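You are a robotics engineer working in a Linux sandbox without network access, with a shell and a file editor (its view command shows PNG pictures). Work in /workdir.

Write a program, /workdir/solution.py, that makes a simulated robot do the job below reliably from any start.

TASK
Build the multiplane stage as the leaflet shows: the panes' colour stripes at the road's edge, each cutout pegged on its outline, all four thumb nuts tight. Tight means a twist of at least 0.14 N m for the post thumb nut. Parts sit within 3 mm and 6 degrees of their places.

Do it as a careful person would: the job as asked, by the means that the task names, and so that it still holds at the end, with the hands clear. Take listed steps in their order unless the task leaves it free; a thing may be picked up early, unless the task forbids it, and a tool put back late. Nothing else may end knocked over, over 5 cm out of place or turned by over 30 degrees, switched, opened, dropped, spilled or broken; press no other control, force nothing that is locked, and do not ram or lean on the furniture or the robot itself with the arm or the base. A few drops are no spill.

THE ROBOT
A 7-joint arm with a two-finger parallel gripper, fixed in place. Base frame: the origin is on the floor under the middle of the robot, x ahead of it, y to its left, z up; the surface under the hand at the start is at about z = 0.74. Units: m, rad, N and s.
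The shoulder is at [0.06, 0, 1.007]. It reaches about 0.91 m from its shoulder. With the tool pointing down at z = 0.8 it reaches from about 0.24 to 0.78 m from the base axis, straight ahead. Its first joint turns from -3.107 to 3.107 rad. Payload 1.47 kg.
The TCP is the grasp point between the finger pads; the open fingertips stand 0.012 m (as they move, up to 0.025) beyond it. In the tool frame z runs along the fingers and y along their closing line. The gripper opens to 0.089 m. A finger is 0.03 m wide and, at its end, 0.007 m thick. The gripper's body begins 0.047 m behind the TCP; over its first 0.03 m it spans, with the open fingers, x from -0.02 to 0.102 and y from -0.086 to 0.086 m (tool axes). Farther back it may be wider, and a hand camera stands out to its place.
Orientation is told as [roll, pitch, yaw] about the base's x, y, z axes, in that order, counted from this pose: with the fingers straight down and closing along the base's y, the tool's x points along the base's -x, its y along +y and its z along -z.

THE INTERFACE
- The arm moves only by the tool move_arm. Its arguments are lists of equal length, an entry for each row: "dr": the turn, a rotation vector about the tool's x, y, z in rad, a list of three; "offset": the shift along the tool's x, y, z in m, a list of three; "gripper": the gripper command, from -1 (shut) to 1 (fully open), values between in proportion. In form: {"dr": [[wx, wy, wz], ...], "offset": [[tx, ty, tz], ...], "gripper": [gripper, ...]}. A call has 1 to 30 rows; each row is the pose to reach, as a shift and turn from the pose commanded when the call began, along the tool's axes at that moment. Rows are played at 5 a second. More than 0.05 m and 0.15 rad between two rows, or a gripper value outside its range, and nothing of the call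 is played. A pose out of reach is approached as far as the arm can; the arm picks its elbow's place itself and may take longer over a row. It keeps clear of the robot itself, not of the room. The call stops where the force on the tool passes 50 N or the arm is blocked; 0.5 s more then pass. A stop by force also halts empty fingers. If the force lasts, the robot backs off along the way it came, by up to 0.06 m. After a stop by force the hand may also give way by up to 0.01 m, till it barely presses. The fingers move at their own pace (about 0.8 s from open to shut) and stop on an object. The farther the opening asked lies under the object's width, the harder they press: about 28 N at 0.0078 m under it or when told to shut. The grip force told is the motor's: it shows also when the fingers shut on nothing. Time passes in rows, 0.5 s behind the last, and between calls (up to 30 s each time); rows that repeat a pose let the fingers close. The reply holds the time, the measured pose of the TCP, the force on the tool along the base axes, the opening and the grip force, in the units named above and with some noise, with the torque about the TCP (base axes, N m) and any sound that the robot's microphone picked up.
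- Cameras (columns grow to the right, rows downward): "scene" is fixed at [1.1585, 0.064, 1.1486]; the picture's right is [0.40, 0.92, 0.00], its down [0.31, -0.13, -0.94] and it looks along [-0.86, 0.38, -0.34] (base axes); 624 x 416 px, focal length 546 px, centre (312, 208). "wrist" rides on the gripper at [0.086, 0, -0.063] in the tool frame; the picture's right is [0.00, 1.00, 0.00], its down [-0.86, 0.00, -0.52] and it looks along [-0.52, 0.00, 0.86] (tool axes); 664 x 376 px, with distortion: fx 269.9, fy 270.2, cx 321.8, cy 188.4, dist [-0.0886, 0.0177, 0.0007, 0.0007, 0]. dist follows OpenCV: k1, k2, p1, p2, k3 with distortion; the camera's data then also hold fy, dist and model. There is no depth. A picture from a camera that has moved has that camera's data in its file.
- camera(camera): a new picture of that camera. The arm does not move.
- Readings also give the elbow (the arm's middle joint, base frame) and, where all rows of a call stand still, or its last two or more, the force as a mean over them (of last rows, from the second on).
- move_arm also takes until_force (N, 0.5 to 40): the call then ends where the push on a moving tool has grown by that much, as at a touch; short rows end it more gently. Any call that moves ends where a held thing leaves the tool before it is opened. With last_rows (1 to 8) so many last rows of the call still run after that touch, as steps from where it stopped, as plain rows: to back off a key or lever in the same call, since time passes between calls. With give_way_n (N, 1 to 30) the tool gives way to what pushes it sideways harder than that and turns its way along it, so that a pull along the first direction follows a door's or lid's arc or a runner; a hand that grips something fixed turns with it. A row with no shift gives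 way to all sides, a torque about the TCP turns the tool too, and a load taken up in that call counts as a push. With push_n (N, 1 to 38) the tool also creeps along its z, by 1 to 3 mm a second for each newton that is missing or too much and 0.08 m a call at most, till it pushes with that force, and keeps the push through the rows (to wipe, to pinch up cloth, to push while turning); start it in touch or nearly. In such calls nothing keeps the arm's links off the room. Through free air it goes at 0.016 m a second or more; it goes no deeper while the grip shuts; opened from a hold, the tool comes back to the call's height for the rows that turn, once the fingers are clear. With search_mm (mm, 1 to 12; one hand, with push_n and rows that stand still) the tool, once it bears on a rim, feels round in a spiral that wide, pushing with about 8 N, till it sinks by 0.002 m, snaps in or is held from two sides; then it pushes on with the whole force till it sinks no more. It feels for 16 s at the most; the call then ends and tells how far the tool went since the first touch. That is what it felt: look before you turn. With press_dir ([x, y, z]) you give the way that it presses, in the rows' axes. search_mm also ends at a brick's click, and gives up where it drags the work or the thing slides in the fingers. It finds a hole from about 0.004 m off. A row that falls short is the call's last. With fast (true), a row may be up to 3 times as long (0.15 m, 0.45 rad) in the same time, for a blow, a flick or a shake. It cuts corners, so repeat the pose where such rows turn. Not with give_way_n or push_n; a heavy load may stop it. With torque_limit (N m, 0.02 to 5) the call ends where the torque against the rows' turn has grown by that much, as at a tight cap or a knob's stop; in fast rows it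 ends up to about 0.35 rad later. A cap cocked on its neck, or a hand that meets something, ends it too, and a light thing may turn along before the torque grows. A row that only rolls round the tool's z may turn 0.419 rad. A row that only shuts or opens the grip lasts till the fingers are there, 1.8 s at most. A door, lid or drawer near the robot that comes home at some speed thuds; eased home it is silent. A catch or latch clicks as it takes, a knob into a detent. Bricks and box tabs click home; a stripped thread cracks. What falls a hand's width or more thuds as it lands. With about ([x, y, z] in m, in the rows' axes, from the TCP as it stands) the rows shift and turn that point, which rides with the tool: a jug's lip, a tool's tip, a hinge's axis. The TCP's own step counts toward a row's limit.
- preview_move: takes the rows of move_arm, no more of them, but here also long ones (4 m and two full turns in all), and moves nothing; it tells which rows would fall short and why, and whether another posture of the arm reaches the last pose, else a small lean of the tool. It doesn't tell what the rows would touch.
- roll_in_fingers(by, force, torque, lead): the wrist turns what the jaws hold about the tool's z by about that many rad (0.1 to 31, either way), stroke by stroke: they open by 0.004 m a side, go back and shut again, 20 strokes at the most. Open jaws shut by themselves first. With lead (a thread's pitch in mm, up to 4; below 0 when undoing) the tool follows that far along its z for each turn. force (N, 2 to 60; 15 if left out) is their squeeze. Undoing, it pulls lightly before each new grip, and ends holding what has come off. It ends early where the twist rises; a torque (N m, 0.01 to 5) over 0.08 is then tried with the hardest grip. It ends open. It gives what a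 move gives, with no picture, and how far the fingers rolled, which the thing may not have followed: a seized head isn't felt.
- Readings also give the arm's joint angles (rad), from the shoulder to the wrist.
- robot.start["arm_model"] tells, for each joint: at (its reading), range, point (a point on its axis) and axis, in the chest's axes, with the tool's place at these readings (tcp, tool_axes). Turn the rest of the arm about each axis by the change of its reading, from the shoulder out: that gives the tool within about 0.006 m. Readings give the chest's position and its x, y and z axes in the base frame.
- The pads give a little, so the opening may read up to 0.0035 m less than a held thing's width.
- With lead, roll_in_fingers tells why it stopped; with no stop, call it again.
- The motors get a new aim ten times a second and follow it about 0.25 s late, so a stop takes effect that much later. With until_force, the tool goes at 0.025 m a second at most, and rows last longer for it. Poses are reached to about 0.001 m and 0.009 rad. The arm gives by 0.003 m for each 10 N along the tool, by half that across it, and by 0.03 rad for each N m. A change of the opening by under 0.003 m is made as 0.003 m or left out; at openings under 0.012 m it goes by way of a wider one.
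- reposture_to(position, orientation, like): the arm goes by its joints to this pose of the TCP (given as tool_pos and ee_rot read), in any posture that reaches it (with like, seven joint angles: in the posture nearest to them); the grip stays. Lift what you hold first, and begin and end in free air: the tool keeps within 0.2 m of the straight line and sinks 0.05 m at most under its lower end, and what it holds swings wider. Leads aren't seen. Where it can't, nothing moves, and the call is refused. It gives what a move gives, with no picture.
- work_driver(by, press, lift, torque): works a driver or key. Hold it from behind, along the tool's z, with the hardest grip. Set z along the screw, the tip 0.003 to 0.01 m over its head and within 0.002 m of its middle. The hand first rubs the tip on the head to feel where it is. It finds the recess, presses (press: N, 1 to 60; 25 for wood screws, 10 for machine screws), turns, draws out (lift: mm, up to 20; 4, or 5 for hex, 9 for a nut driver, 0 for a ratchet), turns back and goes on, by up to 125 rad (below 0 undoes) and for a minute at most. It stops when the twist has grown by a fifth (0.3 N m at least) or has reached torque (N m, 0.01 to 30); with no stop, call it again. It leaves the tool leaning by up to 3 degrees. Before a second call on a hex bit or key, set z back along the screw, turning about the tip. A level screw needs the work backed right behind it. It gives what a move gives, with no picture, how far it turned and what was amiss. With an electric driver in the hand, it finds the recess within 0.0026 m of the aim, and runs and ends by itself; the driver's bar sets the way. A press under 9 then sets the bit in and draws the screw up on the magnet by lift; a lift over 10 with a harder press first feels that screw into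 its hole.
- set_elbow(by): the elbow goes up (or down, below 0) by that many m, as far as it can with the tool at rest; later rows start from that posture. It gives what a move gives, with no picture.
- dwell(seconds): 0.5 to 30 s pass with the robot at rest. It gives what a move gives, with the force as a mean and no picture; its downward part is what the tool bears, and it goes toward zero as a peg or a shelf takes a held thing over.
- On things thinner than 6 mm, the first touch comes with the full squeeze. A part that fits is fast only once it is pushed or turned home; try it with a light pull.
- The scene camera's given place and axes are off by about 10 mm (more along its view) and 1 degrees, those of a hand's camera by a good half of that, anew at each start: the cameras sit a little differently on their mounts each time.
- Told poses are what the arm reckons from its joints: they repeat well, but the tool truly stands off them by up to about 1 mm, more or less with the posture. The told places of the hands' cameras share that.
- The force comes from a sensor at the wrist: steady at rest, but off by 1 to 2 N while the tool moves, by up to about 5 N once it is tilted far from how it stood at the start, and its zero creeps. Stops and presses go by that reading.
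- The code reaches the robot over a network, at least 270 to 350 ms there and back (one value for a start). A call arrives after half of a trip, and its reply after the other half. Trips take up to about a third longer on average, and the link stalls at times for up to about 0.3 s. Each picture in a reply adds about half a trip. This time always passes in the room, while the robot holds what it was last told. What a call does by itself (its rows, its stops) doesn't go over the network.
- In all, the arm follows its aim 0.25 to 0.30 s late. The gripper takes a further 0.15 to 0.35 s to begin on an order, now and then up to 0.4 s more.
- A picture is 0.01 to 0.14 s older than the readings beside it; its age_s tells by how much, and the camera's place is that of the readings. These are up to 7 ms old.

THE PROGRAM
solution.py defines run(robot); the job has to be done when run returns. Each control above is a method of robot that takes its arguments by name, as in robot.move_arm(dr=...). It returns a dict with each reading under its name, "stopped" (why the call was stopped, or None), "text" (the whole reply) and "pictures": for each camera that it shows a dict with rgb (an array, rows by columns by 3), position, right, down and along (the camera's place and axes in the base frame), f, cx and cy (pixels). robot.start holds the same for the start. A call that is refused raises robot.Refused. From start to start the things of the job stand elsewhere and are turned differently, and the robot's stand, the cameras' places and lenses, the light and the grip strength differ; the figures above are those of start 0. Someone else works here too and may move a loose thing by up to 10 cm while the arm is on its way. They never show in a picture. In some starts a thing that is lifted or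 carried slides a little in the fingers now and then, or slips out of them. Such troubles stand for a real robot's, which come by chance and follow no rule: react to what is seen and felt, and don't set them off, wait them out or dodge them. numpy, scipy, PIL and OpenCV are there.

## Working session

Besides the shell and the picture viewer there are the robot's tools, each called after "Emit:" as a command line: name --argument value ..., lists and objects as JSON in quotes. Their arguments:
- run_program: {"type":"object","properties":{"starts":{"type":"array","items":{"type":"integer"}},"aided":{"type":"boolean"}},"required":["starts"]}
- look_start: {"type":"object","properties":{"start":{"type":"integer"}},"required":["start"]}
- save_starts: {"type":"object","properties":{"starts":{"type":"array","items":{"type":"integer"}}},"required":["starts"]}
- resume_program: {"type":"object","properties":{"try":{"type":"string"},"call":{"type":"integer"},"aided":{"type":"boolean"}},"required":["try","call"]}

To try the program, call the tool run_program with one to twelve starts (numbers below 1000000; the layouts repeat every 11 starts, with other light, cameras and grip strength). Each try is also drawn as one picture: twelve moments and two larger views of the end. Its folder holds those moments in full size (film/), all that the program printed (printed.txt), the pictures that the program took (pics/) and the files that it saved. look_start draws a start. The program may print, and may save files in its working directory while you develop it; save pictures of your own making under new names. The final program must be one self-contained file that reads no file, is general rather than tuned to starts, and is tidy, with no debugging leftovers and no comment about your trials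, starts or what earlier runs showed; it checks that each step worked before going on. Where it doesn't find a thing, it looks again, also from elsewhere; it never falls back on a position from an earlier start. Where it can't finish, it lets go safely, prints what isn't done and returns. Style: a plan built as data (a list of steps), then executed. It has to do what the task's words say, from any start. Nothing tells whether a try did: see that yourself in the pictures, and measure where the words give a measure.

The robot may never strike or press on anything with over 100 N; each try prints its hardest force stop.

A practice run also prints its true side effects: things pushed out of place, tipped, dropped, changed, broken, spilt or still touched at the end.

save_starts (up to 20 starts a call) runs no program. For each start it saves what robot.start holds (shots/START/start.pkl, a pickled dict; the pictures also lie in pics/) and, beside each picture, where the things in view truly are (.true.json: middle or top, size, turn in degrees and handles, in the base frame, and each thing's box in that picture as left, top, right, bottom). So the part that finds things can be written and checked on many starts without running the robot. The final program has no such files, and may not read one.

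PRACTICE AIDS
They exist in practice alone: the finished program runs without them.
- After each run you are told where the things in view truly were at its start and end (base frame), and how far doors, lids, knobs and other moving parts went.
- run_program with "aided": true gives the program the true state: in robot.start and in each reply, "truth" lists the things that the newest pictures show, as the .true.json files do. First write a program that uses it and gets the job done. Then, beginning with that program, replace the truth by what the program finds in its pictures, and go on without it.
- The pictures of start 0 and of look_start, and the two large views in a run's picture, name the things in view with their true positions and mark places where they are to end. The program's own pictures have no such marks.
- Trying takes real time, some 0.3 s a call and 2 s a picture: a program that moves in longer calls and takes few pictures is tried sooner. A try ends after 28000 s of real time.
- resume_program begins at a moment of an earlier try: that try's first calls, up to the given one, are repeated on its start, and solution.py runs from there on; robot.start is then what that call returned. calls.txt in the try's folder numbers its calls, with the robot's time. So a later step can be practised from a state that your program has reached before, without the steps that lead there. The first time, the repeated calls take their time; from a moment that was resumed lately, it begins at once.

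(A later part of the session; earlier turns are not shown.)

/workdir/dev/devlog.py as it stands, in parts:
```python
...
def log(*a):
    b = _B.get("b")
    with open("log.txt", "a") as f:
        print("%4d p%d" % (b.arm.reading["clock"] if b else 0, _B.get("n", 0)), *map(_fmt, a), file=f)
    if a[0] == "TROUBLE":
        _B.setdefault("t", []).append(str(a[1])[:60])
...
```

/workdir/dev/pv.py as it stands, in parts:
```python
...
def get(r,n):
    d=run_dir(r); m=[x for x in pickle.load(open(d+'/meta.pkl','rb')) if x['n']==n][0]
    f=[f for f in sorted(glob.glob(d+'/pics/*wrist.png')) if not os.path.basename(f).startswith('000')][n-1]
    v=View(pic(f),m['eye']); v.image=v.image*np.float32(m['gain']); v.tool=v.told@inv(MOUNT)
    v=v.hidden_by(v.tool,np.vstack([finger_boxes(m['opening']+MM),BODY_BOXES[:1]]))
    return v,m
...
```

```bash
cd /workdir; show(){ grep -E "$2" runs/$1/log.txt | grep -v " lower " | cut -c1-150 | sed -n "$3"; }; show 013_start44 "TROUBLE|nut" '/^16[4-9]/,$p' | grep -v " roll " | head -24; echo; show 013_start46 "TROUBLE|TAKE th|found th|PUT|hold" '1,34p'
```

```text
1648 p184 seated? thumb nut 0.799 0.946 [-0.3 0.3 -0.0 0.2 -0.0 -0.4]
1648 p184 STEP thumb nut(74,-48) 12
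1648 p184 TROUBLE there's no way to grip the thumb nut
1679 p191 found thumb nut 0.558 <-67.6 153.7 -13.1 y-2.3 t71.6>
1679 p191 STEP thumb nut(74,-48) 12
1679 p191 TROUBLE there's no way to grip the thumb nut
1713 p198 found thumb nut 0.602 <512.3 166.4 -10.5 y-34.5 t43.2>
1713 p198 STEP thumb nut(74,-48) 12
1713 p198 TROUBLE there's no way to grip the thumb nut
1752 p205 found thumb nut 0.516 <62.8 175.9 -10.9 y38.3 t71.4>
1752 p205 STEP thumb nut(74,-48) 12
1752 p205 TROUBLE there's no way to grip the thumb nut
1788 p212 found thumb nut 0.514 <-54.5 155.9 -12.6 y-8.7 t59.0>
1788 p212 STEP thumb nut(74,-48) 12
1788 p212 TAKE thumb nut <-54.5 155.9 -12.6 y-8.7 t59.0> g0,0/14 f0 l60 d10
1809 p213 refit thumb nut 0.332 0.598 [2.2 7.2 2.0 -685.7 727.5 328.6] tilt 90
1809 p213 TROUBLE the thumb nut isn't where it was
1835 p220 found thumb nut 0.552 <-70.4 155.6 -17.6 y35.4 t72.1>
1835 p220 STEP thumb nut(74,-48) 12
1835 p220 TROUBLE there's no way to grip the thumb nut
1875 p227 found thumb nut 0.391 <-104.5 165.2 -10.1 y-42.4 t70.0>
1875 p227 STEP thumb nut(74,-48) 12
1875 p227 TROUBLE there's no way to grip the thumb nut

  42 p13 found thumb nut 0.696 <121.9 -52.9 2.2 y-0.4 t2.9>
  42 p13 found thumb nut 0.67 <-171.6 8.8 2.4 y0.7 t2.5>
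  42 p13 found thumb nut 0.707 <-153.9 -38.9 2.2 y0.6 t1.6>
  42 p13 found thumb nut 0.687 <125.9 -0.8 2.5 y-0.1 t0.9>
  88 p21 TAKE thumb nut <121.9 -52.9 2.2 y-0.4 t0.0> g0,0/105 f1 l0 d10
 121 p24 hold 0.662 [-0.1 -0.0 -0.1 -0.4 -2.3 -0.0] slid 0.704 [-0.1 -0.0 0.1 -1.7 -23.3 -0.2]
 121 p24 PUT DOWN <144.5 -53.5 2.7 y30.0 t0.0>
 141 p26 TAKE thumb nut <-171.6 8.8 2.4 y0.7 t0.0> g0,0/90 f1 l10 d7 sh-8
 159 p29 hold 0.558 [0.1 -0.1 0.1 -0.1 0.3 -0.0] slid 0.625 [0.4 -0.2 -0.2 0.1 -90.4 -0.0]
 159 p29 PUT DOWN <-143.5 21.5 2.7 y60.0 t0.0>
 178 p31 TAKE thumb nut <125.9 -0.8 2.5 y-0.1 t0.0> g0,0/165 f1 l10 d10
 197 p34 hold 0.263 [0.2 -0.0 0.3 0.1 1.9 0.1] slid 0.345 [1.1 0.0 0.6 0.0 -104.8 0.0]
 197 p34 TROUBLE the thumb nut doesn't sit in the fingers as it should
 197 p34 PUT DOWN <-158.5 72.5 2.7 y-30.0 t0.0>
 205 p34 TROUBLE the thumb nut slipped out of the fingers
 229 p41 found thumb nut 0.709 <144.6 -53.0 2.7 y-0.4 t2.2>
 229 p41 found thumb nut 0.641 <-145.4 19.2 2.7 y0.3 t1.4>
 229 p41 found thumb nut 0.693 <-154.0 -38.9 3.0 y0.3 t1.6>
 229 p41 found thumb nut 0.533 <-118.8 130.4 -4.5 y-38.0 t73.7>
 300 p51 TROUBLE there's no way to grip the thumb nut
 322 p58 found thumb nut 0.721 <144.7 -52.9 2.9 y-1.1 t2.0>
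 322 p58 found thumb nut 0.662 <-145.4 19.3 2.6 y1.3 t1.6>
 322 p58 found thumb nut 0.699 <-154.1 -38.9 2.8 y-0.0 t0.9>
 322 p58 found thumb nut 0.546 <-110.3 129.9 -4.1 y-51.0 t74.8>
 393 p68 TROUBLE there's no way to grip the thumb nut
 416 p75 found thumb nut 0.724 <144.6 -52.9 2.6 y-0.7 t2.8>
 416 p75 found thumb nut 0.708 <-153.9 -39.0 2.7 y0.2 t1.4>
 416 p75 found thumb nut 0.65 <-145.5 19.3 3.0 y-15.9 t4.5>
 416 p75 found thumb nut 0.364 <-170.5 61.7 4.3 y-14.6 t18.2>
 509 p88 hold 0.744 [0.1 0.3 -0.2 0.0 -4.2 -2.3] slid 0.746 [0.2 0.3 -0.3 2.7 -3.2 -2.6]
 514 p89 hold 0.711 [-0.1 0.0 0.0 0.3 0.4 0.3] slid 0.719 [-0.2 0.1 0.2 3.9 -2.3 1.1]
 551 p93 hold 0.725 [-0.2 -0.0 0.3 4.2 -3.5 -4.8] slid 0.74 [-0.4 0.0 0.5 5.5 3.6 -4.8]
 551 p93 PUT DOWN <-227.4 6.8 19.8 y-0.0 t0.0>
 585 p98 hold 0.632 [-0.2 0.0 -0.4 -0.4 1.4 -0.6] slid 0.649 [0.1 0.0 -0.8 -0.6 5.9 -1.0]
```

```bash
cd /workdir; grep -E "TROUBLE|TAKE th|PUT|missing" runs/013_start44/log.txt | cut -c1-130 | sed -n '1,26p'; cd dev; python pv.py raw 013_start46:33 013_start46:34 013_start46:35 013_start46:69 013_start44:185 013_start44:213
```

```text
  50 p13 missing []
  50 p13 TAKE thumb nut <114.2 -4.6 2.6 y0.2 t0.0> g0,0/105 f1 l0 d10
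  79 p16 PUT DOWN <-164.5 -80.5 2.8 y60.0 t0.0>
  98 p18 TAKE thumb nut <-115.9 -70.7 2.4 y0.1 t0.0> g0,0/119 f1 l0 d7
 115 p21 PUT DOWN <165.5 -170.5 2.8 y0.0 t0.0>
 134 p23 TAKE thumb nut <122.2 58.4 3.1 y0.5 t0.0> g0,0/105 f1 l0 d10
 151 p26 PUT DOWN <-230.5 -80.5 2.8 y75.0 t0.0>
 171 p28 TAKE thumb nut <-117.0 38.7 2.5 y-0.3 t0.0> g0,0/90 f0 l0 d10
 189 p31 PUT DOWN <-65.5 -161.5 2.8 y-165.0 t0.0>
 337 p51 PUT DOWN <165.4 -53.3 4.1 y-60.0 t21.0>
 448 p66 TROUBLE the medium riser can't be seated as it is held
 448 p66 PUT DOWN <198.7 -56.5 13.7 y-45.0 t0.0>
 494 p73 missing []
 534 p78 TROUBLE the medium riser can't be seated as it is held
 534 p78 PUT DOWN <198.5 -56.5 13.6 y135.0 t0.0>
 570 p85 missing []
 873 p125 TROUBLE stopped in row 6: the held thing left the tool; the commanded pose is now the measured one
 895 p132 missing []
1009 p149 TAKE thumb nut <-230.5 -80.5 2.2 y0.3 t0.0> g0,0/0 f0 l0 d10
1026 p151 TROUBLE stopped in row 5: the held thing left the tool; the commanded pose is now the measured one
1049 p158 missing []
1049 p158 TAKE thumb nut <164.9 -171.2 2.6 y-0.5 t0.0> g0,0/135 f1 l0 d10
1264 p167 TAKE thumb nut <-165.4 -80.9 1.9 y0.4 t0.0> g0,0/0 f0 l0 d10
1448 p175 TAKE thumb nut <-65.2 -161.2 2.0 y-0.4 t0.0> g0,0/135 f1 l0 d10
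1648 p184 TROUBLE there's no way to grip the thumb nut
1679 p191 missing []
```

View /workdir/tmp/a.png

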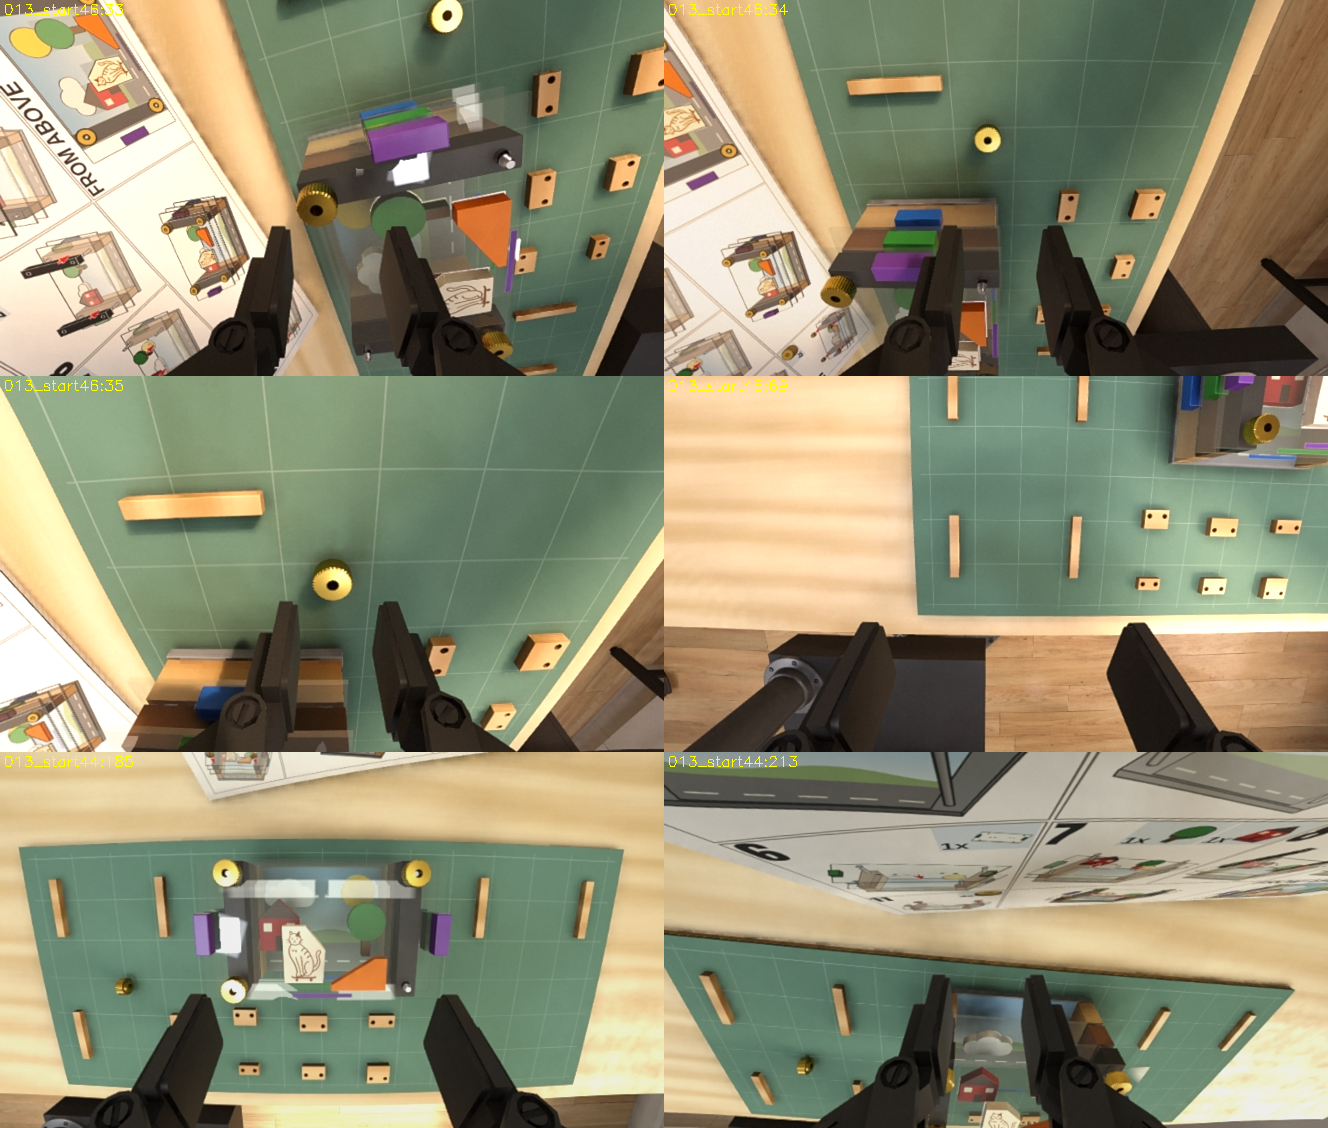

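```bash
cd /workdir; sed -i "s|f=\[f for f in sorted(glob.glob(d+'/pics/\*wrist.png')) if|f=[f for f in sorted(glob.glob(d+'/pics/*wrist.png'),key=lambda f:int(os.path.basename(f).split('_')[0])) if|" dev/pv.py
cat > dev/lg.sh <<'E'
#!/bin/bash
# lg.sh run from to [pattern] : log lines between two clock times
awk -v a=$2 -v b=$3 '$1>=a && $1<=b' /workdir/runs/$1/log.txt | grep -E "${4:-.}" | grep -v " found " | sed -e 's/clock.*ft_force/F/; s/| chest position[^|]*| chest axes[^|]*//' | cut -c1-${W:-150}
E
chmod +x dev/lg.sh; for r in 013_start44 013_start46 013_start48; do grep -E "TAKE|left the tool" runs/$r/log.txt | grep -B1 "TROUBLE" | grep TAKE | while read t p x n1 n2 rest; do echo $r $t $p $n1 $n2 $rest; awk -v a=$t '$1>a' runs/$r/log.txt | grep -m1 -E "found $n1" ; done; done; echo; dev/lg.sh 013_start48 560 800 "TAKE|PUT|hold|INSERT|TROUB|seated|home|entered|refit cl"
```

```text
013_start44 856 p122 purple pane <-255.2 14.7 0.7 y0.1 t0.0> g-97,0/0 f0 l0 d12
 895 p132 found purple pane 0.613 <-174.0 10.9 39.5 y-0.4 t27.0>
013_start44 1009 p149 thumb nut <-230.5 -80.5 2.2 y0.3 t0.0> g0,0/0 f0 l0 d10
1049 p158 found thumb nut 0.719 <-64.7 -161.5 2.0 y-0.4 t2.0>
013_start46 1726 p255 thumb nut <-62.9 -170.0 2.9 y-0.9 t0.0> g0,0/135 f1 l0 d10
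1763 p264 found thumb nut 0.705 <145.1 -53.0 3.1 y-0.8 t2.7>
013_start48 99 p18 thumb nut <-123.0 64.0 2.5 y0.3 t0.0> g0,0/75 f0 l0 d10
 144 p28 found thumb nut 0.674 <-117.1 -38.4 2.8 y-14.7 t2.0>
013_start48 159 p30 cloud <48.7 -100.4 2.3 y62.4 t18.9> g0,0/90 f1 l0 d4 gap7
 211 p40 found cloud 0.843 <127.4 -141.5 -1.8 y-148.5 t1.6>

 572 p91 hold 0.729 [-0.4 0.1 0.2 5.7 0.1 0.9] slid 0.758 [-0.6 -0.2 0.3 8.2 -1.4 2.3]
 572 p91 INSERT blue pane(0,0) 0.0158
 575 p92 hold 0.744 [-0.1 -0.1 0.1 1.0 -2.1 -0.3] slid 0.628 [0.1 0.3 0.5 -4.0 24.7 1.9]
 582 p92 entered -7.52
 588 p92 home [-0.3 0.1 -0.4 5.9 1.2 4.8]
 593 p93 seated? blue pane 0.564 0.659 [-0.3 0.5 0.1 0.9 -4.1 7.2]
 593 p93 TAKE sun <-66.1 -204.8 4.0 y97.1 t0.0> g0,0/150 f1 l0 d6
 611 p96 hold 0.654 [0.1 0.1 0.6 -0.7 0.5 -0.0] slid 0.796 [-1.2 0.2 1.9 -3.9 -23.1 0.4]
 611 p96 PUT DOWN <144.3 54.5 3.8 y75.0 t21.0>
 632 p98 TAKE sun <144.8 55.2 3.4 y49.5 t21.4> g0,0/165 f1 l10 d6
 648 p101 hold 0.663 [-0.3 0.2 0.2 0.2 6.2 -0.0] slid 0.735 [-1.4 0.3 1.3 2.1 -16.8 0.9]
 648 p101 INSERT sun(36,32) 0.403
 653 p102 hold 0.708 [-0.2 0.0 0.2 0.2 4.5 0.0] slid 0.768 [-1.1 0.0 1.0 -0.8 -7.0 0.2]
 659 p102 entered -6.1
 660 p102 home [0.4 0.4 -0.1 -0.9 3.4 6.5]
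 665 p103 seated? sun 0.681 0.803 [-0.7 1.0 -0.2 1.2 -0.3 -0.4]
 665 p103 TAKE cloud <127.7 -141.4 -1.6 y-148.5 t0.0> g0,-3/0 f0 l0 d6
 671 p104 refit cloud 0.863 0.911 [-0.5 -0.1 -0.0 3.4 -5.4 1.3] tilt 0.369
 673 p105 refit cloud 0.701 0.871 [0.0 0.1 -0.3 0.5 -2.1 1.1] tilt 0.125
 684 p106 hold 0.669 [0.2 0.1 0.6 0.4 8.1 -1.1] slid 0.698 [-0.2 0.1 1.1 -3.7 5.7 -5.6]
 684 p106 TROUBLE the cloud can't be seated as it is held
 684 p106 PUT DOWN <213.8 -47.5 3.3 y0.0 t0.0>
 745 p115 seated? cloud 0.269 0.546 [-0.8 0.3 -0.1 0.1 0.1 6.3]
 745 p115 TAKE cloud <212.5 -47.1 -2.3 y9.7 t0.0> g0,0/90 f1 l0 d6
 752 p116 refit cloud 0.888 0.943 [-0.1 -0.1 0.2 4.3 1.5 -3.0] tilt 0.261
 754 p117 refit cloud 0.819 0.923 [0.1 -0.0 -0.1 0.4 1.0 -0.8] tilt 0.0625
 764 p118 hold 0.73 [-0.2 -0.2 0.3 -0.4 3.4 -1.3] slid 0.779 [-0.9 -0.1 1.0 -2.5 -6.1 -3.7]
 764 p118 INSERT cloud(-29,31) 0.161
 769 p119 hold 0.669 [-0.1 0.0 0.1 -0.9 0.5 -0.6] slid 0.697 [-0.7 0.1 0.7 -4.9 -9.8 0.8]
 774 p119 entered -6.04
 775 p119 home [0.3 0.5 -0.0 -0.5 2.1 -0.8]
 780 p120 seated? cloud 0.839 0.873 [-0.5 0.4 0.1 -0.0 -0.3 4.1]
 780 p120 TAKE medium riser <141.2 -210.8 13.4 y162.4 t0.0> g0,0/0 f1 l0 d9
 796 p123 hold 0.68 [0.1 0.1 -0.4 -0.2 0.8 2.8] slid 0.719 [0.5 0.1 -0.9 0.2 6.9 3.2]
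 796 p123 TROUBLE the medium riser can't be seated as it is held
 796 p123 PUT DOWN <225.6 6.9 13.2 y180.0 t0.0>
```

```bash
cd /workdir; dev/lg.sh 013_start48 159 185 "refit|grip|TROU|hold"; dev/lg.sh 013_start48 99 120 "refit|grip|TROU|hold"; dev/lg.sh 013_start46 178 206 "refit|grip|TROU|hold|lower"; dev/lg.sh 013_start46 1726 1745 "refit|grip|TROU|hold";  dev/lg.sh 013_start44 1009 1030 "refit|grip|TROU|hold"; dev/lg.sh 013_start44 856 875 "refit|grip|TROU|hold"; for r in 44 46 48 49; do grep -E " hold " runs/013_start$r/log.txt | awk '{gsub(/[\[\]]/," "); if ($12>$4+0.08) print "'$r'",$1,$2,$4,$12,$13,$14,$15,$16,$17,$18}'; done; cd dev;  python pv.py tcp 013_start46:33 013_start46:34 013_start48:32 013_start48:105 013_start48:106 013_start48:120 013_start48:123 013_start46:29
```

```text
 171 p31 refit cloud 0.783 0.823 [0.4 0.3 0.1 1.3 -1.5 -2.4] tilt 18.8
 174 p32 refit cloud 0.732 0.857 [-0.0 -0.1 -0.1 -10.1 0.8 1.3] tilt 19.4
 180 p32 gripped 0.0268 0.027 [-0.4 -0.9 -0.7 0.1 2.0 0.4]
 184 p33 hold 0.568 [-0.1 -0.0 0.2 -0.3 3.1 -0.8] slid 0.66 [-1.6 0.1 1.7 -0.7 -19.7 1.4]
  99 p18 refit thumb nut 0.684 0.9 [0.1 -0.1 -0.7 0.2 0.1 -0.9] tilt 0.0118
 108 p19 refit thumb nut 0.765 0.938 [0.1 0.1 0.1 -2.0 0.3 -0.4] tilt 0.113
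 110 p20 refit thumb nut 0.635 0.826 [-0.1 0.0 0.2 1.7 1.2 0.3] tilt 0.121
 116 p20 gripped 0.0196 0.0203 [-0.9 1.4 -1.7 -7.4 1.9 3.0]
 178 p31 refit thumb nut 0.711 0.9 [-1.5 -1.9 -0.8 0.2 0.6 -0.4] tilt 0.0379
 184 p32 refit thumb nut 0.697 0.901 [0.0 -0.3 0.1 -1.7 -0.1 -0.4] tilt 0.0994
 187 p33 refit thumb nut 0.58 0.816 [-0.0 -0.1 0.1 2.1 -1.3 0.0] tilt 0.138
 193 p33 gripped 0.0197 0.0203 [-0.2 -0.7 -0.8 0.3 0.8 -2.0]
 197 p34 hold 0.263 [0.2 -0.0 0.3 0.1 1.9 0.1] slid 0.345 [1.1 0.0 0.6 0.0 -104.8 0.0]
 197 p34 TROUBLE the thumb nut doesn't sit in the fingers as it should
 205 p34 lower True 9.73 [-0.9 0.7 2.7] [-0.17, 0.01, -0.02]
 205 p34 TROUBLE the thumb nut slipped out of the fingers
1730 p256 refit thumb nut 0.73 0.888 [-0.2 -0.1 0.1 -0.9 1.2 -0.7] tilt 0.0894
1733 p257 refit thumb nut 0.632 0.794 [0.1 -0.1 0.3 -2.7 2.9 -0.4] tilt 0.225
1739 p257 gripped 0.0209 0.0203 [0.3 0.1 -0.2 0.1 2.5 0.5]
1742 p257 TROUBLE stopped in row 4: the held thing left the tool; the commanded pose is now the measured one
1014 p150 refit thumb nut 0.72 0.883 [-0.1 -0.1 0.1 -3.3 -0.4 -0.5] tilt 0.191
1017 p151 refit thumb nut 0.59 0.794 [-0.1 -0.0 0.2 -0.1 -1.8 -0.8] tilt 0.103
1023 p151 gripped 0.0203 0.0203 [-0.1 0.2 -0.3 1.9 0.4 0.9]
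1026 p151 TROUBLE stopped in row 5: the held thing left the tool; the commanded pose is now the measured one
 859 p123 refit purple pane 0.69 0.792 [0.2 -0.6 -0.5 1.5 -5.2 4.0] tilt 0.312
 861 p124 refit purple pane 0.604 0.787 [-0.1 -0.0 0.3 -3.7 -4.2 0.6] tilt 0.32
 867 p124 gripped 0.0121 0.012 [1.2 0.1 0.1 -1.4 3.0 -0.1]
 871 p125 hold 0.775 [-0.5 0.2 -0.6 -4.1 -0.4 -2.0] slid 0.787 [-0.7 0.3 -0.4 -6.2 0.8 -2.5]
 873 p125 TROUBLE stopped in row 6: the held thing left the tool; the commanded pose is now the measured one
44 377 p56 0.629 0.76 -1.6 0.0 2.0 0.1 -24.6 -0.5
44 794 p115 0.425 0.622 -0.9 -0.1 2.6 0.4 -0.3 -1.8
44 961 p142 0.614 0.715 -1.4 0.2 2.1 4.9 -31.1 5.8
46 197 p34 0.263 0.345 1.1 0.0 0.6 0.0 -104.8 0.0
46 771 p118 0.677 0.777 0.4 0.2 0.5 1.4 -274.1 1.8
46 1124 p169 0.667 0.765 -1.5 0.1 1.3 -5.1 2.4 -0.8
46 1156 p174 0.634 0.725 -1.8 -0.1 1.5 -5.5 -8.0 -2.1
46 1638 p242 0.179 0.354 -1.1 -0.1 6.1 8.1 229.0 -7.1
46 1643 p243 0.34 0.84 0.9 0.6 1.0 -7.4 -225.9 -0.6
46 1679 p248 0.651 0.767 -1.9 0.4 1.6 2.6 -20.6 1.3
46 1710 p253 0.69 0.824 -1.1 0.2 1.8 5.8 -5.8 2.7
48 184 p33 0.568 0.66 -1.6 0.1 1.7 -0.7 -19.7 1.4
48 611 p96 0.654 0.796 -1.2 0.2 1.9 -3.9 -23.1 0.4
49 565 p91 0.577 0.681 0.6 -0.1 -1.8 0.4 17.8 -1.9
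```

View /workdir/tmp/a.png

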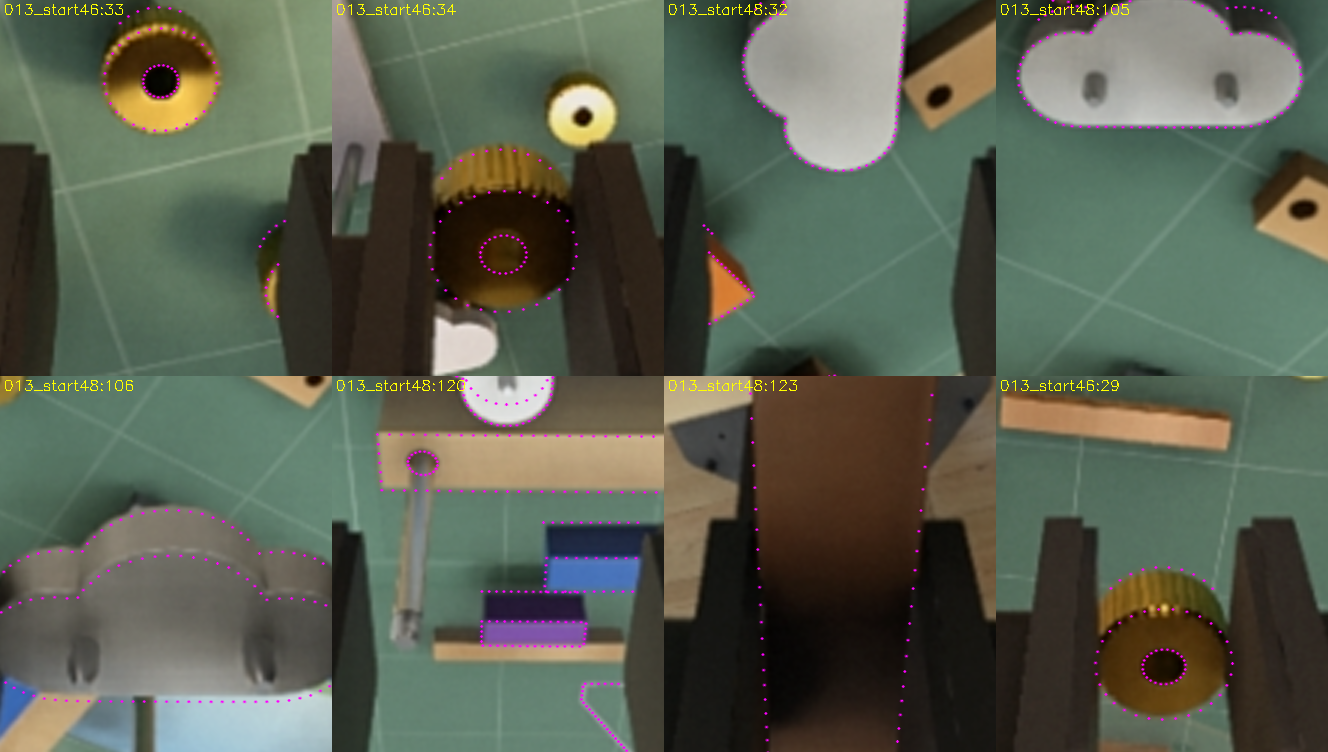

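```bash
cd /workdir; ls; wc -l src/*
```

```text
dev
pics
runs
shots
solution.py
src
start0
tmp
  292 src/10_core.py
  170 src/20_shapes.py
   37 src/22_plan.py
   99 src/25_search.py
   90 src/27_judge.py
  233 src/30_arm.py
  114 src/40_world.py
  173 src/50_grips.py
  193 src/60_scout.py
  335 src/70_build.py
 1736 total
```

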